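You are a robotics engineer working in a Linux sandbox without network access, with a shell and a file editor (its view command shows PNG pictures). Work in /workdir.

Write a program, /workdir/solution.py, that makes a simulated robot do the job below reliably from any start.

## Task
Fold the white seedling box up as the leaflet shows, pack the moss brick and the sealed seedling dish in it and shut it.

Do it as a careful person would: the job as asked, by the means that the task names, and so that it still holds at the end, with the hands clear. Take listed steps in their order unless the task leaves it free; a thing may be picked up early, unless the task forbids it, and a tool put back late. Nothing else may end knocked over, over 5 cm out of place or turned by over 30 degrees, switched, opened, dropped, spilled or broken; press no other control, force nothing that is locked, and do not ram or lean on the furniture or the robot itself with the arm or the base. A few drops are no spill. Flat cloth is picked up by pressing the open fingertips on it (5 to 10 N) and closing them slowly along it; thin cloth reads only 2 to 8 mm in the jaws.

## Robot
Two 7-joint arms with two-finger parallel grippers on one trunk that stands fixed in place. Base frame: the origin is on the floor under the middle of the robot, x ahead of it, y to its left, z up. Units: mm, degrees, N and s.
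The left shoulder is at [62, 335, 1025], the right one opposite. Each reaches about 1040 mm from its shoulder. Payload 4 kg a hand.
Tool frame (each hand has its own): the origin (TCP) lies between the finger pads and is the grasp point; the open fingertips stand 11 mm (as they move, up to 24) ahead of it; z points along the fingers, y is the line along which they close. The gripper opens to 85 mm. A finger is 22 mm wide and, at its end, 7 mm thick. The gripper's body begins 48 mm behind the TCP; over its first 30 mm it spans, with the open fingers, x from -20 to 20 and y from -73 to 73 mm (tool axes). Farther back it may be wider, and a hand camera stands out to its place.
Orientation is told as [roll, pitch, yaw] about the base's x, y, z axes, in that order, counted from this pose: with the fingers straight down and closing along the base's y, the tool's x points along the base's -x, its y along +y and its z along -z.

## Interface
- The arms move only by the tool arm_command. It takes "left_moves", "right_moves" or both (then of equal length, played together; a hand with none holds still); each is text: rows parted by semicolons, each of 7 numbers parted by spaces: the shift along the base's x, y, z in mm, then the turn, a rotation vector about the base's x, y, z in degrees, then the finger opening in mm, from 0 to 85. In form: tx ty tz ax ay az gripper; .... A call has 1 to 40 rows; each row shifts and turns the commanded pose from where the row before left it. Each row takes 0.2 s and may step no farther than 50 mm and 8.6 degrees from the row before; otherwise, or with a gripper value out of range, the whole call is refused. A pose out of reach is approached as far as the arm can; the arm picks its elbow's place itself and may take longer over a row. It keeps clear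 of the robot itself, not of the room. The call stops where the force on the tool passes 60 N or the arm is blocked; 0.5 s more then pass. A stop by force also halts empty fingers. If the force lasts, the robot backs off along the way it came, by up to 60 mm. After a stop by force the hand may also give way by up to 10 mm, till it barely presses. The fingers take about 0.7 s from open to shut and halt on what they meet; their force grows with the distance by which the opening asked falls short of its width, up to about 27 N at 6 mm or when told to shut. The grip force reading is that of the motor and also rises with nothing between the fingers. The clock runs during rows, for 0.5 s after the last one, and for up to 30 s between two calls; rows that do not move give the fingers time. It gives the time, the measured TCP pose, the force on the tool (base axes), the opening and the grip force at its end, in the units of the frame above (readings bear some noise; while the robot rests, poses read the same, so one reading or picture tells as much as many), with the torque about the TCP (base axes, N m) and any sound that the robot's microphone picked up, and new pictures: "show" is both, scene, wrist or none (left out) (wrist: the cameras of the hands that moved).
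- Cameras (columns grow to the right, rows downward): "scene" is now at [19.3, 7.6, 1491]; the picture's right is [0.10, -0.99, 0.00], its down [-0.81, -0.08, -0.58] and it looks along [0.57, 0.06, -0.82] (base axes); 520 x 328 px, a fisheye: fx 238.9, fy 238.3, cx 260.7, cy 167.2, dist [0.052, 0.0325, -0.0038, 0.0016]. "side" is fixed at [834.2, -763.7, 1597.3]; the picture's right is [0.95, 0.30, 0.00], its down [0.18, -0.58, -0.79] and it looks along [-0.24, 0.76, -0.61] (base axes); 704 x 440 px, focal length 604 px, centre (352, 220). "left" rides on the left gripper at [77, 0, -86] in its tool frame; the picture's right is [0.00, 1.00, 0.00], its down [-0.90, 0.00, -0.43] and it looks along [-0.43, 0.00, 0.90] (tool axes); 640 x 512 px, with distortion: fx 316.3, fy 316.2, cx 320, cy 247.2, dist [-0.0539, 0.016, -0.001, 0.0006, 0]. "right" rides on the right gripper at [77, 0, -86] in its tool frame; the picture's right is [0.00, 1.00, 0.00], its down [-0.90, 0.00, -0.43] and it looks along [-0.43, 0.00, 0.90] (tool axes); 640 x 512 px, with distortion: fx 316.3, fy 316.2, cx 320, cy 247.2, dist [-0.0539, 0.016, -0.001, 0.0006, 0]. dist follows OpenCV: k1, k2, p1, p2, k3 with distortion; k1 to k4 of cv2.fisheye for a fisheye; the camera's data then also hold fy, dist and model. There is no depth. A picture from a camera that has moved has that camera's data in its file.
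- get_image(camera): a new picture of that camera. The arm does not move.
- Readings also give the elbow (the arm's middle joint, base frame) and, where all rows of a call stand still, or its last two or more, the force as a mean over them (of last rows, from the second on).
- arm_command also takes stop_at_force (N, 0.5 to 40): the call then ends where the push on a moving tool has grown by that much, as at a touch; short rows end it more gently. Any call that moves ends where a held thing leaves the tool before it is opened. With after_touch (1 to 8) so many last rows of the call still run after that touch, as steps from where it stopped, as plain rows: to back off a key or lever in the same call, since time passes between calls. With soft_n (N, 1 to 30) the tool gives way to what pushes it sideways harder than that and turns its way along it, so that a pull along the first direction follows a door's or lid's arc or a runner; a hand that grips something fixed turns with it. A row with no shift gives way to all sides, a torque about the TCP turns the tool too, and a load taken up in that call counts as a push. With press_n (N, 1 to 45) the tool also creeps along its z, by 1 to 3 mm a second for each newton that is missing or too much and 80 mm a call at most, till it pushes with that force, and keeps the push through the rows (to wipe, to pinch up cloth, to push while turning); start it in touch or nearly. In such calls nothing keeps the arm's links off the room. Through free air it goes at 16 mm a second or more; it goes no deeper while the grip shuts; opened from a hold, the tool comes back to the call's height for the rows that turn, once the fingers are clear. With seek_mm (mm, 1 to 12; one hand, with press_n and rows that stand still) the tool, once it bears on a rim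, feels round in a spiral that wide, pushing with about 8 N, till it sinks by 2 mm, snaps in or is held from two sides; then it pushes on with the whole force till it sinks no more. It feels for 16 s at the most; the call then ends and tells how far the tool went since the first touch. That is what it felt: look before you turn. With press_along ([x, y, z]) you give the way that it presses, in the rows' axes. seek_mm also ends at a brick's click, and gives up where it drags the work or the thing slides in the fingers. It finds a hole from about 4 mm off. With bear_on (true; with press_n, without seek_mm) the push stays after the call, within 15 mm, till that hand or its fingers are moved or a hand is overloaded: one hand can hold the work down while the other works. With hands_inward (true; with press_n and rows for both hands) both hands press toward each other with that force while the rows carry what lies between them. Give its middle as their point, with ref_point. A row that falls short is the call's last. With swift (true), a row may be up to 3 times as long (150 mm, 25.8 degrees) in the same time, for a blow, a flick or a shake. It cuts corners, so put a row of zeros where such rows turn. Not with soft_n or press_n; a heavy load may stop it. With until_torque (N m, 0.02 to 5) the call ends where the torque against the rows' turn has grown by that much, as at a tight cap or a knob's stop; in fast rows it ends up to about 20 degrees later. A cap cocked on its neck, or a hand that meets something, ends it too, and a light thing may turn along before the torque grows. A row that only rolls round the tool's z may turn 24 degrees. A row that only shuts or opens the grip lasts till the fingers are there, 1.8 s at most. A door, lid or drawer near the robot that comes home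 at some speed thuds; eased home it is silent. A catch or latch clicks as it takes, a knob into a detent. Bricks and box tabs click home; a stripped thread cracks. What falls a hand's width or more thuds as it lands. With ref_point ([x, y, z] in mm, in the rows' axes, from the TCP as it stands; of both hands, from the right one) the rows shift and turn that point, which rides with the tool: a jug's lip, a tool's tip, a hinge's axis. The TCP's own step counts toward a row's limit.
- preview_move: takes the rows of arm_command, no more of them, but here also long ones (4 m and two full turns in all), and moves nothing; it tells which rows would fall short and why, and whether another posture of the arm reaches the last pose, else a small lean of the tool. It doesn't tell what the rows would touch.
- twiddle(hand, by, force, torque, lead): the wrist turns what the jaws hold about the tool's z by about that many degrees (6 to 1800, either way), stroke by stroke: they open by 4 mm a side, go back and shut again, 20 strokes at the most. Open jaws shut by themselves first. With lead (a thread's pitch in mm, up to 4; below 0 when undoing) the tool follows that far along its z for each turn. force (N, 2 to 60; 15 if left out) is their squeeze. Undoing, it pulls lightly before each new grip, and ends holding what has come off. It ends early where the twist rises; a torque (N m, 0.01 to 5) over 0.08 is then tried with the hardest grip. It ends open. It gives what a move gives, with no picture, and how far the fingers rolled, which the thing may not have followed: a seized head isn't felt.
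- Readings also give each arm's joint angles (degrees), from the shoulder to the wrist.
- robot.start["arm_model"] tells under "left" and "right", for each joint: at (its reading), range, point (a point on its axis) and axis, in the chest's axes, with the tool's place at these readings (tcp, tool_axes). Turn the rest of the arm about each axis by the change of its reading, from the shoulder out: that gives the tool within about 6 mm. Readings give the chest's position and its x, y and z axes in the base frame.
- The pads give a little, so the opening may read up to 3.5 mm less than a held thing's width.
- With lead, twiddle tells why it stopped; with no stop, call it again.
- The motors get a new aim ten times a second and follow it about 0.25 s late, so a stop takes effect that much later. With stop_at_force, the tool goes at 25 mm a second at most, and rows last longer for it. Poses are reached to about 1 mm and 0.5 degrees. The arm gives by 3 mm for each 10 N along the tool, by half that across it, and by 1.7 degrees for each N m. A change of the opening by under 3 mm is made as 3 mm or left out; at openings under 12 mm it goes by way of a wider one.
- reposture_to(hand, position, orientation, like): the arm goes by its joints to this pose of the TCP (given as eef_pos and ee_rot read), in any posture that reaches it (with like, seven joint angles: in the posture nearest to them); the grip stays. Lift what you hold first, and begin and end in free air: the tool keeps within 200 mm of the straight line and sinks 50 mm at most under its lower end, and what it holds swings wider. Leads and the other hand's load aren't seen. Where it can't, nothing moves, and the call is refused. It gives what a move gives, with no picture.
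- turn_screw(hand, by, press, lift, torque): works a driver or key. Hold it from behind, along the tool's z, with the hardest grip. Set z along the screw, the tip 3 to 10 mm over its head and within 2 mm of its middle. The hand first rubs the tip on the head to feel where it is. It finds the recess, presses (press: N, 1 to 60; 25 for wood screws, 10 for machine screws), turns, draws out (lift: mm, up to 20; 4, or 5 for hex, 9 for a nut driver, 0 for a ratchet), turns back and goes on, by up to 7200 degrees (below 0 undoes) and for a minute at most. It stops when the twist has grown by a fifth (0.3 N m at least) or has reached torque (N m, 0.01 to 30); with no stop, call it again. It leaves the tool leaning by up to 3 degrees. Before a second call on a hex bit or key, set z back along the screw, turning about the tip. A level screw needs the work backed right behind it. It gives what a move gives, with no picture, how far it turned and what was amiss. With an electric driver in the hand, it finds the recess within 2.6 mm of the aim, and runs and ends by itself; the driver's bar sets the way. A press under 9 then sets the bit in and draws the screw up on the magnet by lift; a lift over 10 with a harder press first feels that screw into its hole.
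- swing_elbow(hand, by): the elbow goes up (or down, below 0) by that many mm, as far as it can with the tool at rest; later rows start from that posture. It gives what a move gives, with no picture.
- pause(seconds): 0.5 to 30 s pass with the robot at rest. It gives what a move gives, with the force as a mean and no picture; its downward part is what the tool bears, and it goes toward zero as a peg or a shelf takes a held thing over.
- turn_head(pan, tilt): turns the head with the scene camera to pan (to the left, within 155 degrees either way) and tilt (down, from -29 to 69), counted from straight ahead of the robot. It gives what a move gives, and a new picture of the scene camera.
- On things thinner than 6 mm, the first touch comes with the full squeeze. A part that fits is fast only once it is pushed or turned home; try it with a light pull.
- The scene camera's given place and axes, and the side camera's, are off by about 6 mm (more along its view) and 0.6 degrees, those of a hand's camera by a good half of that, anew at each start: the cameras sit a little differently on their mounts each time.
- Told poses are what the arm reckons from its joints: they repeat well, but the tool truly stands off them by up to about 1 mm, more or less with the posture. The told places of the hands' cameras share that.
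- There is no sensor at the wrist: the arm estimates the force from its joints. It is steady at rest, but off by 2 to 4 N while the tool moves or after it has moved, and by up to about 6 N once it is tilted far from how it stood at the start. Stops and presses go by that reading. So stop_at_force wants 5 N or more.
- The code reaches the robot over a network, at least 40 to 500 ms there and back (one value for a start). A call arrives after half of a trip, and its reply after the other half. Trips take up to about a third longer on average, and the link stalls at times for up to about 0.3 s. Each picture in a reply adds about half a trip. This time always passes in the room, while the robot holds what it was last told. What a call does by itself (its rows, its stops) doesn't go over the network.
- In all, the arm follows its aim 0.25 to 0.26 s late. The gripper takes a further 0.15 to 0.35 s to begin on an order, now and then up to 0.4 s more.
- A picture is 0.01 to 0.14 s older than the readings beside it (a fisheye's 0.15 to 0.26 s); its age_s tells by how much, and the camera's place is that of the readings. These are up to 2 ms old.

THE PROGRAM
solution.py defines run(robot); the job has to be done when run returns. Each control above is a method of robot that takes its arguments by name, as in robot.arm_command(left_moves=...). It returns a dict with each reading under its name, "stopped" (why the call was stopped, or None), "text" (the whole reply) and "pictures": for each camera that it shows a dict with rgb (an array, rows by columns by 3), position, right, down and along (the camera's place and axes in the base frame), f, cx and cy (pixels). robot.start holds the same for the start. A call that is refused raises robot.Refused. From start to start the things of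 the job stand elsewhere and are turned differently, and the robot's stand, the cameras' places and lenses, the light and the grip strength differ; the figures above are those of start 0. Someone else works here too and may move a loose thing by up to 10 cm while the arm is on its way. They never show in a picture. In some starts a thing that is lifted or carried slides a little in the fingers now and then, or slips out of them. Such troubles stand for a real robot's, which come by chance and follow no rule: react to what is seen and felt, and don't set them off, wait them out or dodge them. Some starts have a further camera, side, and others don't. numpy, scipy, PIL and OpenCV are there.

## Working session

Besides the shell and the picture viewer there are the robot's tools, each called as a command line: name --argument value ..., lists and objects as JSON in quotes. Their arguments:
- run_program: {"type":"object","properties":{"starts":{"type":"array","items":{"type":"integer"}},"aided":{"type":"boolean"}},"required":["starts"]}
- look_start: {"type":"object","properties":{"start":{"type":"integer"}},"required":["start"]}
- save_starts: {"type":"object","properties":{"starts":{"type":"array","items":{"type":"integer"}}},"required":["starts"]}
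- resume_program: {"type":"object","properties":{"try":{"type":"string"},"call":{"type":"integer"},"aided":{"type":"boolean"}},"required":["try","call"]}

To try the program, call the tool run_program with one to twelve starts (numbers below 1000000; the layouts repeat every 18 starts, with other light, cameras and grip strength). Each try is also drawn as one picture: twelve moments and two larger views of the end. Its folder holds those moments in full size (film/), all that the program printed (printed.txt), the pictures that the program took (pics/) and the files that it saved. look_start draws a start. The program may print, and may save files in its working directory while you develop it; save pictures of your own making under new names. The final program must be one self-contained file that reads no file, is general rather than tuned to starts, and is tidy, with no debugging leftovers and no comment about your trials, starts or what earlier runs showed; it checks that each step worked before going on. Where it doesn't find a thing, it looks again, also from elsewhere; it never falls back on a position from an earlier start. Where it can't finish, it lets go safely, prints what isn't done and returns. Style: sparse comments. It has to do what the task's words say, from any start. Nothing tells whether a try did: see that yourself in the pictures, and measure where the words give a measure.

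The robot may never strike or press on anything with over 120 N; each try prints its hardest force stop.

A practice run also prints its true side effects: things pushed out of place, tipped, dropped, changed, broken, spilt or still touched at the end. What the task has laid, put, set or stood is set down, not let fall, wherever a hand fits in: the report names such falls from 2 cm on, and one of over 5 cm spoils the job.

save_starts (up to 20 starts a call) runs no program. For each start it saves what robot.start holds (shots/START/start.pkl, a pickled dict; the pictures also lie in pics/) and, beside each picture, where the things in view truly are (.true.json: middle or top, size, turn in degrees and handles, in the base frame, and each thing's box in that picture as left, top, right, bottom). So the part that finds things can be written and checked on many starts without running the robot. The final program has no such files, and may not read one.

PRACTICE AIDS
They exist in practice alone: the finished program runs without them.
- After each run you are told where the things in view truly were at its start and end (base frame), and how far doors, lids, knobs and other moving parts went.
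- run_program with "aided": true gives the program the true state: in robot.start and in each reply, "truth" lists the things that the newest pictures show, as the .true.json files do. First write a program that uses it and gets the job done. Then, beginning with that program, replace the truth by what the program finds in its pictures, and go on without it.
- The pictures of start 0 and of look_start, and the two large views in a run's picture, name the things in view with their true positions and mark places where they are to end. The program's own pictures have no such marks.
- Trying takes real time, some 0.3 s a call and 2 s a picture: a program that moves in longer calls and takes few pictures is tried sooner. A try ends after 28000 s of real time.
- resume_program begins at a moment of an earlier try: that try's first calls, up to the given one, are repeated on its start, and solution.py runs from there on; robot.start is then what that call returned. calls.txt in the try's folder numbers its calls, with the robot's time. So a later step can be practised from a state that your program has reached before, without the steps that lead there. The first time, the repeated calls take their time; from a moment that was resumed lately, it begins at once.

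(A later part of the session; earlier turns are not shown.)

```bash
cd /workdir; cat src/f_zpack.py src/g_job.py src/x_dev.py
```

```text
# ---------------------------------------------------------------- packing

LOW, OVER_WALL = 24, 52  # heights at which an item is carried
DETOURS = [], [(170, 0)], [(220, 60)], [(220, 220), (200, 20)], [(90, 330), (220, 250), (200, 20)], [(150, -130)], [(60, -160)]


class Packer:
    def __init__(self, arms, eyes):
        self.arms, self.eyes = arms, eyes

    @staticmethod
    def grasp(item, xy, azimuth, lean, rise=0):
        """The pose with the ends of the pads on the item, whose foot is `rise` over the table."""
        R = spin(azimuth) @ tool(0, lean)
        pads = np.array([xy[0], xy[1], TABLE + rise + 11 + abs(lean) / 12])
        return Pose(pads - (finger_reach(item.width) - 6) * R[:, 2], R, item.width + 22)

    def slot(self, item, outward=0):
        return laid_out(self.eyes.box.place[None], [(item.slot + outward * np.sign(item.slot), 2)])[0, 0]

    def fits(self, item, spot):
        """Whether the item lies where the lid's wings and flap pass it."""
        rim = np.array([cs(t) for t in range(0, 360, 45)]) * item.width / 2
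        if item is BRICK:
            rim = mirrored([(item.length / 2, s * item.width / 2) for s in (-1, 1)])
        box = self.eyes.box
        local = (laid_out(spot[None], rim)[0] - box.place[:2]) @ spin(box.place[2])[:2, :2]
        return np.all(np.abs(local - [0, 2]) < [72, 47])

    def awkward(self, item, h, pose):
        """The arm's strain, and how near the hand comes to the other things, the other item and the card."""
        spheres = hand_spheres(pose)
        xy, radius = spheres[:, :2], spheres[:, 3]
        low = spheres[:, 2] - radius - TABLE
        others = {other: spot for other, spot in self.eyes.spots.items() if other is not item}
        to_things = np.maximum(self.eyes.bench.clearance(xy) - radius, low - THINGS_HEIGHT)
        to_item = np.maximum(item_gap(xy, others) - radius, low - ITEM_HEIGHT)
        to_card = np.linalg.norm(spheres[:, None, :3] - self.eyes.box.points(), axis=2).min(1) - radius
        return (self.arms.linkage[h].strain(pose.p, pose.R) + excess(-to_things.min(), -6, 20)
                + excess(-min(to_item.min(), to_card.min()), -5, 8))

    def choose(self, item):
        """The hand, its azimuths at the item and in the tray, and its lean."""
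        spot, yaw, options = self.eyes.spots[item], self.eyes.box.place[2], []

        def cost(h, xy, azimuth, lean):
            return max(self.awkward(item, h, self.grasp(item, xy, azimuth, lean, rise)) for rise in (0, 45, 90))

        for h in SIDE:
            for lean in (0, 10, -10, 20, -20, 30, -30):
                placing, there = min((cost(h, self.slot(item), azimuth, lean), azimuth) for azimuth in (yaw, yaw + 180))
                for here in spot[2] + np.arange(0, 360, 180 if item is BRICK else 20):
                    total = placing + cost(h, spot, here, lean) + (lean / 30) ** 2 + abs(wrap(there - here)) / 900
                    options.append((total, h, here, there, lean))
        return min(options)[1:]

    def route(self, item, h, here, there, lean):
        """A low way to the slot, round the lid and the other things."""
        box, start, goal = self.eyes.box, self.eyes.spots[item][:2], self.slot(item)
        rolls = [self.arms.linkage[h].posture(*self.grasp(item, xy, azimuth, lean)[:2])[3]
                 for xy, azimuth in ((start, here), (goal, there))]
        turn = SIDE[h] * (rolls[1] - rolls[0])
        turn += wrap(there - here - turn)
        shares, options = np.linspace(0, 1, 25), []
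        for via, s in [(via, s) for via in DETOURS for s in (-1, 1)]:
            corners = np.vstack([start, *[laid_out(box.place[None], [(s * u, v)])[0] for u, v in via], goal])
            lengths = np.r_[0, np.linalg.norm(np.diff(corners, axis=0), axis=1).cumsum()]
            way = np.transpose([np.interp(shares * lengths[-1], lengths, axis) for axis in corners.T])
            rises = np.clip(OVER_WALL + 55 - box.outside_tray(way), LOW, OVER_WALL)
            for turned_by in np.array([shares, np.minimum(3 * shares, 1), np.maximum(2 * shares - 1, 0)]):
                path = [self.grasp(item, xy, here + turn * share, lean, rise) for xy, share, rise in zip(way, turned_by, rises)]
                cost = np.array([self.awkward(item, h, pose) for pose in path])
                cost += excess(-self.eyes.bench.clearance(way), -45, 20) + excess(-self.eyes.bench.inset(way), 0, 40)
                options.append((cost.max() + (cost.mean() + 0.2) * lengths[-1] / 100, path))
        return min(options, key=lambda option: option[0])[1]

    def take(self, item, h, pose):
        arms, above = self.arms, pose._replace(p=pose.p + 90 * Z)
        arms.free(h, above, pose._replace(p=pose.p + 25 * Z))
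        if not arms.move(h, pose, stop_at_force=10):
            arms.grip(h, item.width - 7)
            self.note('grip', h)
            if abs(arms.width(h) - item.width + 1) < 4:
                return
            arms.grip(h, pose.g)
        arms.free(h, above)
        self.eyes.find(item, h)
        raise Trouble('the %s was not between the fingers' % item.name)

    def carry(self, h, path, **options):
        g = self.arms.aim[h].g
        return self.arms.move(h, *[pose._replace(g=g) for pose in path], step=25, carrying=True, **options)

    def set_down(self, h, pose):
        self.carry(h, [pose._replace(p=pose.p - 2 * Z)], stop_at_force=6)
        self.note('down', h)
        self.arms.grip(h, pose.g - 10)
        self.arms.free(h, self.arms.shifted(h, 100 * Z))

    def pack(self, item):
        arms, eyes = self.arms, self.eyes
        h, here, there, lean = self.choose(item)
        print('  ', h, here, there, lean)
        arms.park(OTHER[h])
        arms.travel({h: self.grasp(item, eyes.spots[item], here, lean, 90)}, 170)
        arms.mind_elbow(h)
        spot = eyes.find(item, h)
        if item is BRICK:
            here += wrap(spot[2] - here, 180)
        origin = self.grasp(item, spot, here, lean, CARD * (eyes.box.outside_tray(spot[:2]) < 0))
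        path = self.route(item, h, here, there, lean)
        self.take(item, h, origin)
        box = eyes.box
        try:
            self.carry(h, path)
            eyes.look([h])
        except Trouble:
            if arms.width(h) > item.width - 5:
                nearest = np.argmin([np.linalg.norm(pose.p - arms.aim[h].p) for pose in path])
                self.carry(h, path[nearest::-1])
                self.set_down(h, origin)
            else:
                eyes.spots[item][:2] = arms.tip(h)[:2]
            raise
        if shifted_by(box, eyes.box) < 9:  # with the item in the picture, the earlier look is the better one
            eyes.box = box
        self.put_in(item, h, there + wrap(eyes.box.place[2] - there, 180), lean)

    def put_in(self, item, h, azimuth, lean):
        """Lower the item near the side, clear of the other one, and bring it in from where the wing comes down."""
        eyes = self.eyes
        over, beside, last = (self.grasp(item, self.slot(item, outward), azimuth, lean, rise)
                              for outward, rise in ((9, OVER_WALL), (9, 7), (0, 7)))
        eyes.spots[item] = np.r_[self.slot(item), azimuth]
        self.carry(h, [over] * 2)
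        self.note('over', h)
        self.carry(h, [beside], stop_at_force=8)
        self.carry(h, [last] * 2)
        self.set_down(h, self.grasp(item, self.slot(item), azimuth, lean))
        eyes.look([h])
        spot = eyes.find(item, h)
        eyes.packed = {other for other in eyes.packed if item_gap(spot[:2], {other: eyes.spots[other]}) > item.length / 2 - 6}
        if self.fits(item, spot):
            eyes.packed.add(item)


# ---------------------------------------------------------------- the job

Step = namedtuple('Step', 'what stage action argument')
ATTEMPTS, SETBACKS = 5, 6


class Job:
    def __init__(self, robot):
        self.arms = Arms(robot)
        self.eyes = Eyes(self.arms)
        self.planner, self.packer = Planner(self.arms, self.eyes), Packer(self.arms, self.eyes)
        self.folder = Folder(self.arms, self.eyes, self.planner)

    def remaining(self):
        """The steps that the box and the items, as last seen, still need."""
        box, angle, folder, role = self.eyes.box, self.eyes.box.angle, self.folder, self.planner.role
        flat = [h for h in SIDE if angle[h + ' side'] < 80 and angle[h + ' front ear'] + angle[h + ' back ear'] < 30]
        for h in sorted(flat, key=lambda h: self.planner.side_cost(box.place[None], h)[0]):
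            yield Step('fold up the %s side' % h, TRAY if any(handles(box)) else BLANK, folder.fold_side, h)
        for h in SIDE:
            if any(angle['%s %s ear' % (h, wall)] < 77 and angle[wall] < 18 for wall in ('front', 'back')):
                yield Step('fold in the %s ears' % h, TRAY, folder.fold_ears, h)
        if angle['front'] < 18:
            yield Step('raise the front wall', TRAY, folder.raise_front, role('front'))
        if not box.locked():
            yield Step('lock the front wall', TRAY, folder.roll_front, role('roll'))
        on_lid = [Step('fold in the %s wing' % h, LID_FOLDS, folder.fold_wing, h) for h in SIDE if angle[h + ' wing'] < 82]
        if angle['flap'] < 30:
            on_lid.append(Step('fold in the flap', LID_FOLDS, folder.fold_flap, role('flap')))
        if angle['back'] < 22 or on_lid and not box.tipped:
            yield Step('raise the back wall', LID_FOLDS, folder.raise_back, role('back'))
        yield from on_lid
        if box.tipped:
            yield Step('set the tray down', None, folder.set_tray_down, role('back'))
        for item in (BRICK, DISH):
            if item not in self.eyes.packed:
                yield Step('pack the ' + item.name, CLOSING, self.packer.pack, item)
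        if not box.shut():
            ajar = angle['back'] + angle['lid'] > 140
            yield Step('shut the lid', None if ajar else CLOSING, folder.press_lid if ajar else folder.shut_lid, role('shut'))

    def arrange(self, stage):
        """Move the box to where the arms and the table suit this stage."""
        for _ in range(5):
            if stage is BLANK and (shift := self.planner.nudge()) is not None:
                self.folder.slide(shift)
            elif stage is not BLANK and (stroke := self.planner.plan(stage)):
                self.folder.drag(*stroke)
            else:
                return

    def withdraw(self):
        """Let go, rise straight off the work and park."""
        arms = self.arms
        for h in SIDE:
            arms.anchor(h)
            arms.grip(h, min(85, arms.width(h) + 14))
            try:
                arms.rise(h)
            except Trouble:  # the other arm may be in the way
                apart = unit((arms.wrist(h) - arms.wrist(OTHER[h])) * [1, 1, 0])
                arms.free(h, arms.shifted(h, 40 * apart))
                arms.rise(h)
        arms.park(*SIDE)

    def work(self, attempts):
        """Do step after step, until all is done or one has been tried too often."""
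        arranged = None
        while step := next(self.remaining(), None):
            if step.stage not in (None, arranged):
                arranged = step.stage
                self.arrange(arranged)
                continue
            attempts[step.what] += 1
            if attempts[step.what] > ATTEMPTS:
                return
            self.note(step)
            step.action(step.argument)

    def run(self):
        attempts = Counter()
        for setback in range(SETBACKS):
            try:
                if setback:
                    self.withdraw()
                if self.eyes.bench is None:
                    self.eyes.survey()
                elif setback:
                    self.eyes.relocate()
                self.work(attempts)
                break
            except (Trouble, self.arms.robot.Refused) as trouble:
                print('Setback:', trouble)
        try:
            self.withdraw()
        except (Trouble, self.arms.robot.Refused) as trouble:
            print('The hands are not clear:', trouble)
        left = [step.what for step in self.remaining()]
        print('Not done: ' + ', '.join(left) if left else 'The box is folded, packed and shut.')

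# ---- dev only
import pickle
np.set_printoptions(precision=1, suppress=True, linewidth=200)
TN = {'back wall': 'back', 'front wall': 'front', 'inner wall': 'inner', 'wall top': 'top', 'lid flap': 'flap', 'left lid wing': 'left wing', 'right lid wing': 'right wing'}
def sh(k): return ''.join(x[0] for x in k.split()) if ' ' in k else k[:3].upper()
class Tap:
    """Wraps the robot: keeps truth and logs."""
    def __init__(s, robot):
        s._r, s.start, s.Refused = robot, robot.start, robot.Refused
        s.T, s.was, s.log, s.n, s.fresh = {}, {}, [], 0, set()
        s.take(robot.start); s.aided = 'truth' in robot.start
    def take(s, r):
        for t in r.get('truth') or []:
            k = t['name'].replace('white seedling box', '').strip(); k = TN.get(k, k)
            s.T[k] = t; s.fresh.add(k)
            if 'centre' in t and not re.search('seedling box|moss|seedling dish|plug', t['name']):
                was = s.__dict__.setdefault('others', {}).setdefault(k, t['centre'])
                if np.abs(np.array(was) - t['centre']).max() > 2: print('  MOVED', s.n, k, np.array(t['centre']) - was); s.others[k] = t['centre']
    def __getattr__(s, name):
        f = getattr(s._r, name)
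        def call(**kw):
            r = f(**kw); s.n += 1
            s.take(r)
            if r.get('stopped') and 'as much as' not in r['stopped']: print('  STOP', s.n, r['stopped'][:90])
            for l in r['text'].split('\n'):
                if 'short by' in l or any(x in l.lower() for x in ('sound', 'click', 'thud', 'heard')): print('  !!', s.n, l[:170])
            return r
        return call
    def state(s):
        T = s.T
        ang = {k: t['now'] for k, t in T.items() if 'now' in t}
        b = T['']; yaw = b['yaw']; tipped = b['tilt'] > 12
        if tipped:
            k, d = ('lid', 107.5) if 'lid' in s.fresh else ('back', 66.5)
            c = np.array(T[k]['pivot'], float) - spin(yaw) @ [0, d, 0]
        else: c = b['centre']
        return np.array([c[0], c[1], yaw], float), tipped, ang
    def changes(s):
        pl, tp, ang = s.state()
        out = ' '.join('%s %.0f' % (sh(k), a) for k, a in sorted(ang.items()) if abs(a - s.was.get(k, 0)) > 1.9)
        s.was.update({k: a for k, a in ang.items() if abs(a - s.was.get(k, 0)) > 1.9})
        if np.abs(pl - s.was.get('pl', 0)).max() > 1.1: out = '@%.0f,%.0f,%.0f ' % tuple(pl) + out; s.was['pl'] = pl
        return out
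    def wide(s):
        s.fresh = set()
        if getattr(s, 'has_side', True):
            try: return s.get_image(camera='side')
            except Exception: s.has_side = False
        s.get_image(camera='scene')
ITEMN = {BRICK: 'moss brick', DISH: 'sealed seedling dish'}
def enc(v): return dict(name=v.name, spheres=v.spheres, picture={**v.picture, 'rgb': cv2.imencode('.png', v.picture['rgb'])[1]})
def pack_box(b): return (b.place.copy(), dict(b.angle), b.tipped)
def dump(**rec):
    with open('looks2.pkl', 'ab') as f: pickle.dump(rec, f)
TRUST = [False]
class DevEyes(Eyes):
    """The real eyes, checked against the truth if there is one."""
    def view(s, name):
        if s.robot.n != getattr(s, 'last', -1): s.robot.fresh = set()
        v = super().view(name); s.last = s.robot.n
        return v
    def truth(s, need=()):
        tap = s.robot
        if not tap.aided: return None
        if not tap.fresh >= {''} | set(need): tap.wide()
        pl, tp, ang = tap.state()
        return Box(pl, {k: ang.get(k, s.box.angle[k]) for k in HINGES}, tp)
    def fit(s, views, boxes, reach=14, upset=False):
        err = None; box = boxes[0]; ranges = [k for k in HINGES if np.ptp([b.angle[k] for b in boxes]) > 0]
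        try: super().fit(views, boxes, reach, upset)
        except Trouble as e: err = e
        T = s.truth(ranges)
        dump(kind='fit', clock=s.arms.reply['clock'], n=s.robot.n, views=[enc(v) for v in views], mounts=s.mounts, prior=pack_box(box), boxes=[pack_box(b) for b in boxes], ranges=ranges, reach=reach, upset=upset, got=pack_box(s.box), true=T and pack_box(T), fresh=set(s.robot.fresh), err=err and str(err))
        if T:
            d = shifted_by(T, s.box); bad = {sh(k): (round(s.box.angle[k]), round(T.angle[k])) for k in HINGES if abs(s.box.angle[k] - T.angle[k]) > 9 and k in s.robot.fresh}
            if T.tipped != s.box.tipped: bad['tipped'] = T.tipped
            c = s.robot.changes() if VERBOSE[0] or ranges or reach > 14 else ''
            if err or d > 4.5 or bad or c: print(' ', s.robot.n, c, *(['| ERR', err] if err else []), *(['| off', s.box.place - T.place] if d > 4.5 else []), *(['|', bad] if bad else []))
            if not TRUST[0]:
                if shifted_by(T, box) > 25 + 2 * (reach - 14) and err and reach < 35: raise err
                if err or d > 4.5 or bad: s.box = T
                return
        elif VERBOSE[0]: print('  ', s.robot.n, s.box.place, {sh(k): round(s.box.angle[k]) for k in ranges})
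        if err: raise err
    def save(s):
        with open('state.pkl', 'wb') as f: pickle.dump(dict(mounts=s.mounts, bench=s.bench.__dict__, spots={i.name: v for i, v in s.spots.items()}), f)
    def survey(s):
        super().survey()
        T = s.truth(ITEMN.values()); s.save()
        if T: print('survey', s.box.place, s.box.place - T.place, *[s.spots[i][:2] - s.robot.T[k]['centre'][:2] for i, k in ITEMN.items()])
    def search(s, views, item, reach, cell):
        spot, contrast = super().search(views, item, reach, cell)
        t = s.robot.T.get(ITEMN[item])
        dump(kind='item', n=s.robot.n, views=[enc(v) for v in views], mounts=s.mounts, item=item.name, prior={i.name: v.copy() for i, v in s.spots.items()}, reach=reach, cell=cell, box=pack_box(s.box), true=t, got=spot)
        print('  ', s.robot.n, item.name, spot, '%.2f' % contrast, *(['off', spot[:2] - t['centre'][:2], '%.0f' % wrap(spot[2] - t['yaw'], 180), 'z %.0f' % (t['centre'][2] - TABLE)] if t else []))
        return spot, contrast
VERBOSE = [0]; WATCH = ['front', 'top', 'inner', 'left front ear', 'right front ear', 'left side', 'right side']
def note(self, what, h, edge=MIDDLE):
    if not VERBOSE[0]: return
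    w = Frame(self.eyes.box.place); tap = self.arms.robot
    if VERBOSE[0] > 1: tap.wide()
    if VERBOSE[0] > 2:
        for c in SIDE: tap.get_image(camera=c)
        what += ' (' + ' '.join(sh(k) for k in WATCH if k not in tap.fresh) + ')'
    print('  ', tap.n, what, h[0], w.local(self.arms.tip(h, edge)), w.axes.T @ self.arms.force(h), 'g', self.arms.width(h), tap.changes() if VERBOSE[0] > 1 else '')
Folder.note = Packer.note = note
Job.note = lambda s, step: print(s.arms.robot.n, step.action.__name__, step.argument[0] if isinstance(step.argument, str) else '')
def dev(robot, state=None, park=False):
    tap = Tap(robot); J = Job(tap)
    J.eyes.__class__ = DevEyes
    for h in SIDE:
        if J.arms.aim[h].g < 2: J.arms.aim[h] = J.arms.aim[h]._replace(g=0)
    if state:
        import base64, zlib
        S = pickle.loads(zlib.decompress(base64.b85decode(state)))
        E = J.eyes; E.mounts = S['mounts']; E.bench = Bench.__new__(Bench); E.bench.__dict__.update(S['bench']); E.bench.room = np.float32(E.bench.room)
        past = [b for c, b in S['boxes'] if c <= robot.start['clock'] + 0.01]
        E.box = Box(*(past or [S["boxes"][0][1]])[-1])
        if park: J.withdraw()
        tap.wide(); E.box = E.truth()
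        E.spots = {i: np.array([*tap.T[k]['centre'][:2], tap.T[k]['yaw']]) if k in tap.T else S['spots'][i.name] for i, k in ITEMN.items()}
        E.packed = {i for i in E.spots if J.packer.fits(i, E.spots[i])}
        E.save()
    return J
OFFSET = [0, 0, 0]; PAR = dict(end=141, dwell=[])
def away(J): J.arms.robot.turn_head(pan=150, tilt=-20)
```

```bash
cd /workdir; cat src/c_box.py src/d_vision.py
```

```text
# ---------------------------------------------------------------- the box

HALF_U, HALF_V, WALL, RIDGE, INNER_WALL = 86.5, 66.5, 41.0, 7.0, 38.0
LID_U, LID, WING, FLAP, TAB, CARD = 82.0, 122.8, 33.0, 32.7, 3.0, 2.8
LID_FOLD = HALF_V + WALL
FLAP_FOLD = LID_FOLD + LID
LOCKED = {'front': 89.5, 'top': 93, 'inner': 86, 'left side': 90.5, 'right side': 90.5, 'left front ear': 90, 'right front ear': 90}
SHUT = {'back': 87, 'lid': 93, 'flap': 86}

Panel = namedtuple('Panel', 'parent fold outward corners cut')


def blank_panels():
    """Each panel as it lies flat: its fold, its corners and which of its edges are cut."""
    def whole(parent, fold, outward, half, cut):
        corners = half + [(-u, v) for u, v in half[::-1]]
        return Panel(parent, fold, outward, corners, cut + cut[-2::-1] + '0')

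    panels = {
        'floor': whole(None, (0, 0), (0, 1), [(HALF_U, -HALF_V), (HALF_U, HALF_V)], '00'),
        'front': whole('floor', (0, -HALF_V), (0, -1), [(87.3, -HALF_V), (87.3, -107.5)], '10'),
        'top': whole('front', (0, -107.5), (0, -1), [(85, -107.5), (85, -114.5)], '00'),
        'inner': whole('top', (0, -114.5), (0, -1), [(83, -114.5), (80, -152.5)], '11'),
        'back': whole('floor', (0, HALF_V), (0, 1), [(HALF_U, HALF_V), (HALF_U, LID_FOLD)], '10'),
        'lid': whole('back', (0, LID_FOLD), (0, 1), [(LID_U, LID_FOLD), (LID_U, FLAP_FOLD)], '00'),
        'flap': whole('lid', (0, FLAP_FOLD), (0, 1), [(77, FLAP_FOLD), (66, FLAP_FOLD + FLAP)], '11'),
    }
    for h, s in SIDE.items():
        def half(parent, fold, outward, corners, cut):
            return Panel(parent, (s * fold[0], fold[1]), (s * outward[0], outward[1]),
                         [(s * u, v) for u, v in corners], cut)
        panels[h + ' side'] = half('floor', (HALF_U, 0), (1, 0), [
            (HALF_U, -63.2), (127.5, -63.2), (127.5, 63.2), (HALF_U, 63.2)], '0100')
        panels[h + ' front ear'] = half(h + ' side', (0, -63.2), (0, -1), [
            (88.5, -63.2), (88.5, -115), (115.5, -115), (125.5, -95), (125.5, -63.2)], '11110')
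        panels[h + ' back ear'] = half(h + ' side', (0, 63.2), (0, 1), [
            (88.5, 63.2), (88.5, 110.5), (117.5, 110.5), (125.5, 91), (125.5, 63.2)], '11110')
        panels[h + ' wing'] = half('lid', (LID_U, 0), (1, 0), [
            (LID_U, 112), (88, 114), (105, 130), (115, 150), (115, 211), (LID_U, 223)], '011110')
    return panels


PANELS = blank_panels()
NAMES = list(PANELS)
HINGES = NAMES[1:]
SLOTS = [[(s * u, v) for u, v in ((29.5, -62.5), (66, -62.5), (66, -58), (29.5, -58))] for s in (-1, 1)]

Item = namedtuple('Item', 'name length width slot')
BRICK, DISH = Item('moss brick', 75, 48, -28), Item('seedling dish', 54, 54, 39)
ITEM_HEIGHT = 17


def sides_of(corners):
    """Start, end and outward normal of each side of a convex polygon."""
    start = np.c_[corners, np.zeros(len(corners))]
    end = np.roll(start, -1, axis=0)
    normal = unit(np.cross(end - start, Z))
    return start, end, normal * np.sign(((start - start.mean(0)) * normal).sum(1, keepdims=True))


def edge_samples(spacing=5):
    """Points along all edges: panel, place, outward normal, and the panel across the fold (-1 cut, -2 slot)."""
    rows = []

    def add(k, start, end, normal, across):
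        length = np.linalg.norm(end - start)
        n = max(1, round((length - 4) / spacing))
        rows.extend((k, start + (end - start) * (2 + (length - 4) * (i + 0.5) / n) / length, normal, across) for i in range(n))

    for k, (name, panel) in enumerate(PANELS.items()):
        for start, end, normal, cut in zip(*sides_of(panel.corners), panel.cut):
            folds = [j for j, (other, p) in enumerate(PANELS.items()) if p.parent and name in (other, p.parent)
                     and max(abs((q[:2] - p.fold) @ p.outward) for q in (start, end)) < 0.1]
            if cut == '1':
                add(k, start, end, normal, -1)
            elif folds:
                add(k, start, end, normal, folds[0] if folds[0] != k else NAMES.index(panel.parent))
    for slot in SLOTS:
        for start, end, normal in zip(*sides_of(slot)):
            add(0, start, end, -normal, -2)
    panel, point, normal, across = (np.array(column) for column in zip(*rows))
    point[(point[:, 1] < -152) & (np.abs(np.abs(point[:, 0]) - 47) < 17), 1] -= TAB
    return panel, point, normal, across


def half_planes():
    planes = np.zeros((len(PANELS), 6, 3))
    for k, panel in enumerate(PANELS.values()):
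        start, _, normal = sides_of(panel.corners)
        planes[k, :len(start)] = np.c_[normal[:, :2], -(start * normal).sum(1)]
    return planes


def family(name):
    """The panel and all that hang on it."""
    return [name] + [kin for child, panel in PANELS.items() if panel.parent == name for kin in family(child)]


EDGE_PANEL, EDGE_POINT, EDGE_NORMAL, EDGE_ACROSS = edge_samples()
HALF_PLANES = half_planes()
LID_POINT = np.mgrid[-70:71:14, LID_FOLD + 12:FLAP_FOLD:14, 0:1].reshape(3, -1).T


class Box:
    """Where the box is and how far each panel is folded. Tipped, it lies on its back wall."""

    def __init__(self, place, angle=None, tipped=False):
        self.place = np.array([place[0], place[1], wrap(place[2])], float)
        self.angle = dict(angle or dict.fromkeys(HINGES, 0.0))
        self.tipped = tipped

    def but(self, place=None, angle=(), tipped=None):
        return Box(self.place if place is None else place, {**self.angle, **dict(angle)}, self.tipped if tipped is None else tipped)

    def locked(self):
        """Only its tabs keep the front wall upright."""
        return bool(self.angle['front'] > 78)

    def shut(self):
        """Only its flap keeps the lid down."""
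        return bool(self.angle['back'] + self.angle['lid'] > 174)

    def loose_folds(self):
        held = list(LOCKED) * self.locked() + family('back') * self.shut()
        return [name for name in HINGES if name not in held]

    def frames(self):
        """For each panel, the turn and shift that take its flat mid-plane to the base frame."""
        frames = {'floor': np.eye(4)}
        for name in HINGES:
            parent, fold, outward = PANELS[name][:3]
            (c, s), out, hinge = cs(self.angle[name]), np.r_[outward, 0], np.eye(4)
            hinge[:3, :3] += (c - 1) * (np.outer(out, out) + np.outer(Z, Z)) + s * (np.outer(Z, out) - np.outer(out, Z))
            hinge[:3, 3] = (np.eye(3) - hinge[:3, :3])[:, :2] @ fold
            frames[name] = frames[parent] @ hinge
        base = np.eye(4)
        base[:3] = np.c_[spin(self.place[2]), [*self.place[:2], TABLE + CARD / 2]]
        if self.tipped:
            base = base @ np.linalg.inv(frames['back'])
        T = base @ np.array(list(frames.values()))
        return T[:, :3, :3], T[:, :3, 3]

    def points(self):
        """Points along the panels' edges and across the lid."""
        (R, t), k, lid = self.frames(), EDGE_PANEL[::3], NAMES.index('lid')
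        return np.vstack([np.einsum('nij,nj->ni', R[k], EDGE_POINT[::3]) + t[k], LID_POINT @ R[lid].T + t[lid]])

    def height(self):
        return self.points()[:, 2].max() - TABLE

    def outside_tray(self, xy):
        """How far these points are outside the walls."""
        return (np.abs((xy - self.place[:2]) @ spin(self.place[2])[:2, :2]) - [HALF_U, HALF_V]).max(-1)


# ---------------------------------------------------------------- pictures

CELL = 4
MAP_X, MAP_Y = np.meshgrid(np.arange(100, 1040, CELL), np.arange(-760, 760, CELL), indexing='ij')
MAP = np.dstack([MAP_X, MAP_Y, np.full(MAP_X.shape, TABLE)])


def blur(image, sigma):
    return cv2.GaussianBlur(image, (0, 0), sigma)


def sample(image, pixels):
    flat = np.float32(pixels).reshape(-1, 2)
    grid = np.pad(flat, ((0, -len(flat) % 1000 or 1000), (0, 0))).reshape(-1, 1000, 2)
    values = cv2.remap(image, grid, None, cv2.INTER_LINEAR, borderMode=cv2.BORDER_REPLICATE)
    return values.reshape(-1, *image.shape[2:])[:len(flat)].reshape(*pixels.shape[:-1], *image.shape[2:])


def steps(white, sigma):
    """The direction and relative height of the steps up in an image."""
    smooth = np.log(blur(white, sigma))
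    return np.dstack(np.gradient(smooth)[::-1]) * np.float32(2.5 * sigma)


class View:
    """A picture and its camera. `spheres` (x, y, z, radius) stand for the arms, which hide what is behind them."""

    def __init__(self, name, picture, spheres, mount=np.zeros(6)):
        self.name, self.picture = name, picture
        self.rgb = picture['rgb'].astype(np.float32)
        red, green, blue = np.moveaxis(self.rgb + 20, 2, 0)
        self.white = np.sqrt(green) * (blue / red) ** 3  # the tint tells card from wood even in shade
        self.remount(mount)
        self.spheres = spheres[np.linalg.norm(spheres[:, :3] - self.eye, axis=1) > spheres[:, 3] + 5]
        self.slopes = {}

    def remount(self, mount, sway=0):
        """Correct the told camera by a shift and a turn in its own axes."""
        told = np.array([self.picture[key] for key in ('right', 'down', 'along')])
        self.mount, self.eye, self.axes = mount, self.picture['position'] + (mount[:3] + sway) @ told, turned(mount[3:]) @ told

    def pixels(self, points):
        c, k = self.picture, self.picture['dist']
        x, y, z = np.moveaxis((points - self.eye) @ self.axes.T, -1, 0)
        if c['model'] == 'fisheye':
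            r = np.hypot(x, y) + 1e-9
            t = np.arctan2(r, z)
            scale = t * np.polyval([*k[3::-1], 1], t * t) / r
            a, b = x * scale, y * scale
        else:
            x, y = x / np.maximum(z, 1), y / np.maximum(z, 1)
            r2 = np.minimum(x * x + y * y, 4)
            scale = np.polyval([k[4], k[1], k[0], 1], r2) + 2 * k[2] * y + 2 * k[3] * x
            a, b = x * scale + k[3] * r2, y * scale + k[2] * r2
        return np.stack([c['cx'] + c['f'] * a, c['cy'] + c['fy'] * b], -1)

    def inside(self, pixels):
        return np.all((pixels > 5) & (pixels < np.array(self.white.shape[::-1]) - 6), -1)

    def shows(self, points):
        ray, centres = points - self.eye, self.spheres[:, :3] - self.eye
        length = np.linalg.norm(ray, axis=-1, keepdims=True)
        along = (ray / length) @ centres.T
        foot = np.clip(along, 0, length)
        gap = (centres ** 2).sum(1) - 2 * foot * along + foot ** 2
        return self.inside(self.pixels(points)) & np.all(gap > self.spheres[:, 3] ** 2, -1)

    def scale(self, point):
        """Pixels to a millimetre at this point."""
        return self.picture['f'] / np.linalg.norm(point - self.eye, axis=-1)

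    def support(self, pixels, outward, sigma):
        """From 0 to 1: how clearly the picture turns less white there in this direction."""
        sigma = max(1, round(sigma))
        if sigma not in self.slopes:
            self.slopes[sigma] = steps(self.white, sigma)
        slope = sample(self.slopes[sigma], pixels)
        across = -(slope * outward).sum(-1)
        along = np.abs(slope[..., 0] * outward[..., 1] - slope[..., 1] * outward[..., 0])
        return np.tanh(np.maximum(across - along, 0) / 0.25) * self.inside(pixels)

    def edge_near(self, pixels, outward, reach):
        """The nearest step from white to darker along each direction, and whether there is one."""
        offsets = np.arange(-reach - 2, reach + 2.1, 0.5)
        along = outward[:, None, None, ::-1] * [1, -1] * np.array([-2, -1, 0, 1, 2])[:, None]
        line = sample(self.white, (pixels[:, None] + offsets[:, None] * outward[:, None])[:, :, None] + along).mean(2)
        drop = -ndimage.gaussian_filter1d(line, 1.6, order=1, mode='nearest') * 6 / line.max(1, keepdims=True)
        peak = (drop >= np.roll(drop, 1, 1)) & (drop >= np.roll(drop, -1, 1)) & (np.abs(offsets) <= reach)
        merit = np.where(peak, np.minimum(drop, 0.3) * (1 - 0.5 * np.abs(offsets) / reach), 0)
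        rows, best = np.arange(len(pixels)), merit.argmax(1).clip(1, len(offsets) - 2)
        before, top, after = (drop[rows, best + d] for d in (-1, 0, 1))
        shift = offsets[best] + 0.25 * (before - after) / np.minimum(before - 2 * top + after, -1e-6)
        return pixels + shift[:, None] * outward, merit[rows, best] > 0.045


# ---------------------------------------------------------------- fitting the box

Edges = namedtuple('Edges', 'panel local points pixels outward')


def card_along(frames, eye, points):
    """For each point and panel, where the ray to the point meets the panel: 1 is at the point."""
    R, t = frames
    start, way = np.einsum('kji,kj->ki', R, eye - t), np.einsum('kji,nj->nki', R, points - eye)
    share = -start[:, 2] / np.where(way[..., 2] == 0, 1e-9, way[..., 2])
    hit = start + share[..., None] * way
    hit[..., 2] = 1
    return np.where((np.einsum('nki,kei->nke', hit, HALF_PLANES) < 0.7).all(2) & (share > 0), share, np.inf)


def edges_in(view, box, names=NAMES):
    """The edge points of these panels at which the picture should turn from white to darker."""
    R, t = frames = box.frames()
    chosen = np.isin(EDGE_PANEL, [NAMES.index(name) for name in names])
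    k, local, normal, across = (column[chosen] for column in (EDGE_PANEL, EDGE_POINT, EDGE_NORMAL, EDGE_ACROSS))
    face = np.sign(((view.eye - t) * R[:, :, 2]).sum(1))
    fold = across >= 0
    local = local + CARD / 2 * (face[k, None] * Z + 0.7 * fold[:, None] * normal)
    points, out = np.einsum('nij,nj->ni', R[k], local) + t[k], np.einsum('nij,nj->ni', R[k], normal)
    sight, scale = unit(view.eye - points), view.scale(points)
    tangent = np.cross(out, R[k, :, 2])
    beyond = np.cross(tangent, sight)
    beyond = unit(beyond * np.sign((beyond * out).sum(1, keepdims=True) + 1e-9))

    own = np.arange(len(NAMES)) == k[:, None]
    hidden = (~own & (card_along(frames, view.eye, points) < 1 - 3 * scale[:, None] / view.picture['f'])).any(1)
    alone = np.isinf(card_along(frames, view.eye, points + 3 * beyond)).all(1)
    cut_shows = ~fold & (CARD * (sight * out).sum(1) * scale > 0.9)
    convex = (face[k] < 0) & ((R[k, :, 2] * R[across, :, 2]).sum(1) < 0.6)
    shaded = (face[across] < 0) & (R[k, 2, 2] < R[across, 2, 2] - 0.6)
    usable = np.where(fold, convex & (alone | shaded), alone | cut_shows | (across == -2))
    usable &= ~hidden & view.shows(points) & (np.linalg.norm(np.cross(tangent, sight), axis=1) > 0.4)

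    pixels = view.pixels(points)
    run = unit(view.pixels(points + tangent) - pixels + 1e-9)
    outward = run[:, ::-1] * [1, -1]
    outward *= np.sign(((view.pixels(points + beyond) - pixels) * outward).sum(1, keepdims=True))
    return Edges(*(column[usable] for column in (k, local, points, pixels, outward)))


def middle(box):
    return np.r_[box.place[:2], TABLE] + spin(box.place[2]) @ (150 * Y if box.tipped else 0 * Y)


def search_place(views, box, reach=14):
    """The place nearby at which the box's edges are best seen."""
    line, centre = np.linspace(-reach, reach, 15 if reach < 20 else 27), middle(box)
    shifts, turns = np.stack(np.meshgrid(line, line, [0]), -1).reshape(-1, 3), line / 2
    merit = -2 * ((shifts ** 2).sum(1) + 4 * turns[:, None] ** 2) / reach ** 2
    for view in views:
        edges = edges_in(view, box)
        points, outward = edges.points[::2], edges.outward[::2]
        for row, turn in zip(merit, turns):
            moved = (points - centre) @ spin(turn).T + centre + shifts[:, None]
            row += view.support(view.pixels(moved), outward, 0.7 * (line[1] - line[0]) * view.scale(centre)).sum(1)
    i, j = np.unravel_index(merit.argmax(), merit.shape)
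    origin = centre + shifts[j] + spin(turns[i]) @ (np.r_[box.place[:2], TABLE] - centre)
    box = box.but([*origin[:2], box.place[2] + turns[i]])
    return search_place(views, box) if reach > 14 else box


def seen_merit(views, box, names=NAMES):
    merit = 0
    for view in views:
        edges = edges_in(view, box, names)
        merit += (view.support(edges.pixels, edges.outward, 1.4 * view.scale(middle(box))) - 0.35).sum()
    return merit


def surprise(change):
    return np.minimum(np.abs(change) / 5, 8)


def search_angle(views, box, name, low, high):
    """The angle of one fold at which the box is best seen. The present one is favoured."""
    names = family(name)
    if name == 'back' and box.tipped:
        names = [other for other in NAMES if other not in names]
    angles = np.arange(max(low, -55 * ('ear' in name)), high + 1, 1.5 if name in ('back', 'lid') else 3)
    boxes, doubts = [box.but(angle={name: angle}) for angle in angles], surprise(angles - box.angle[name])
    merit = np.array([seen_merit(views, box, names) for box in boxes]) - doubts
    peaks = np.argsort(np.where(merit == ndimage.maximum_filter1d(merit, 3), -merit, np.inf))[:4]
    return boxes[max(peaks, key=lambda k: seen_merit(views, boxes[k]) - doubts[k])]


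def least_squares(residuals, x):
    """A few robust Gauss-Newton steps. `residuals` gives the misses of measurements and of priors."""
    for _ in range(4):
        misses, priors = residuals(x)
        now = np.r_[misses, priors]
        J = np.array([(np.concatenate(residuals(x + 0.01 * d)) - now) / 0.01 for d in np.eye(len(x))]).T
        weight = np.r_[1 / (1 + misses ** 2), np.ones(len(priors))]
        x = x - np.linalg.solve(J.T @ (J * weight[:, None]), J.T @ (weight * now))
    return x


def refine(views, box, mounts=None, reaches=(4, 2.5)):
    """Fit the place and the folds to the edges found nearby; with `mounts`, the cameras' mounts instead of the folds.

    Each view may also sway a little, as the arm stands off its told pose.
    """
    hinges, sways = [] if mounts else box.loose_folds(), np.zeros(3 * len(views))
    x = first = np.r_[box.place, [box.angle[name] for name in hinges], sways]
    slack = np.r_[10, 10, 5, [0.3 if box.angle[name] < 6 else 2 for name in hinges], sways + SWAY]
    if mounts:
        x = np.r_[box.place, np.ravel(list(mounts.values())), sways]
        first = np.r_[box.place, np.zeros(len(x) - 3)]
        slack = np.r_[slack[:3], np.ravel([MOUNT_SLACK[name] for name in mounts]), sways + 0.15]

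    def unpack(x):
        if mounts:
            mounts.update(zip(mounts, x[3:-len(sways)].reshape(-1, 6)))
        for view, sway in zip(views, x[-len(sways):].reshape(-1, 3)):
            view.remount(mounts[view.name] if mounts else view.mount, sway)
        return box.but(x[:3], zip(hinges, x[3:]))

    def residuals(x):
        R, t = unpack(x).frames()
        misses = [((view.pixels(np.einsum('nij,nj->ni', R[e.panel], e.local) + t[e.panel]) - seen) * e.outward).sum(1)[found]
                  / max(1, 0.8 * view.scale(middle(box))) for view, e, seen, found in matches]
        return np.concatenate(misses), (x - first) / slack

    for reach in reaches:
        matches, now = [], unpack(x)
        for view in views:
            edges = edges_in(view, now)
            matches.append((view, edges, *view.edge_near(edges.pixels, edges.outward, max(2, reach * view.scale(middle(box))))))
        x = least_squares(residuals, x)
    return unpack(x)


SWAY = 0.3
MOUNT_SLACK = {'scene': [2, 2, 3, 0.2, 0.2, 0.2], **dict.fromkeys(SIDE, [1, 1, 1.5, 0.1, 0.1, 0.1])}


def evidence(views, box):
    """For each panel, how many of its edge points should show, and how many do."""
    due, seen = np.zeros((2, len(NAMES)))
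    for view in views:
        edges = edges_in(view, box)
        found = view.edge_near(edges.pixels, edges.outward, max(1.5, 1.5 * view.scale(middle(box))))[1]
        due += np.bincount(edges.panel, minlength=len(NAMES))
        seen += np.bincount(edges.panel[found], minlength=len(NAMES))
    return due, seen


def confirmed(views, box, share=0.55):
    due, seen = evidence(views, box)
    return seen.sum() > share * due.sum() + 10


def search_map(view, box):
    """The place anywhere on the table at which the box's outline is best seen, and how well."""
    slope = steps(sample(view.white, view.pixels(MAP)), 1.3)[..., ::-1] * np.float32(view.shows(MAP))[..., None]
    size = np.linalg.norm(slope, axis=2, keepdims=True) + 1e-6
    slope *= np.tanh(size / 0.2) / size
    unhidden, best, half = copy.copy(view), (-np.inf,), 80
    unhidden.spheres = view.spheres[:0]
    for yaw in range(-180, 180, 3):
        edges = edges_in(unhidden, box.but([*box.place[:2], yaw]))
        ray = edges.points - view.eye
        feet = view.eye + ray * (TABLE - view.eye[2]) / ray[:, 2:]
        outward = unit(np.stack([((view.pixels(feet + d) - edges.pixels) * edges.outward).sum(1) for d in (X, Y)], 1))
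        cells = np.round((feet[:, :2] - box.place[:2]) / CELL).astype(int).clip(-half, half) + half
        kernel = np.zeros((2 * half + 1, 2 * half + 1, 2), np.float32)
        np.add.at(kernel, tuple(cells.T), -outward / len(feet))
        merit = sum(cv2.filter2D(slope[..., k], -1, kernel[..., k], borderType=cv2.BORDER_CONSTANT) for k in (0, 1))
        i = np.unravel_index(merit.argmax(), merit.shape)
        best = max(best, (merit[i], MAP_X[i], MAP_Y[i], yaw))
    return box.but(best[1:]), best[0]
```

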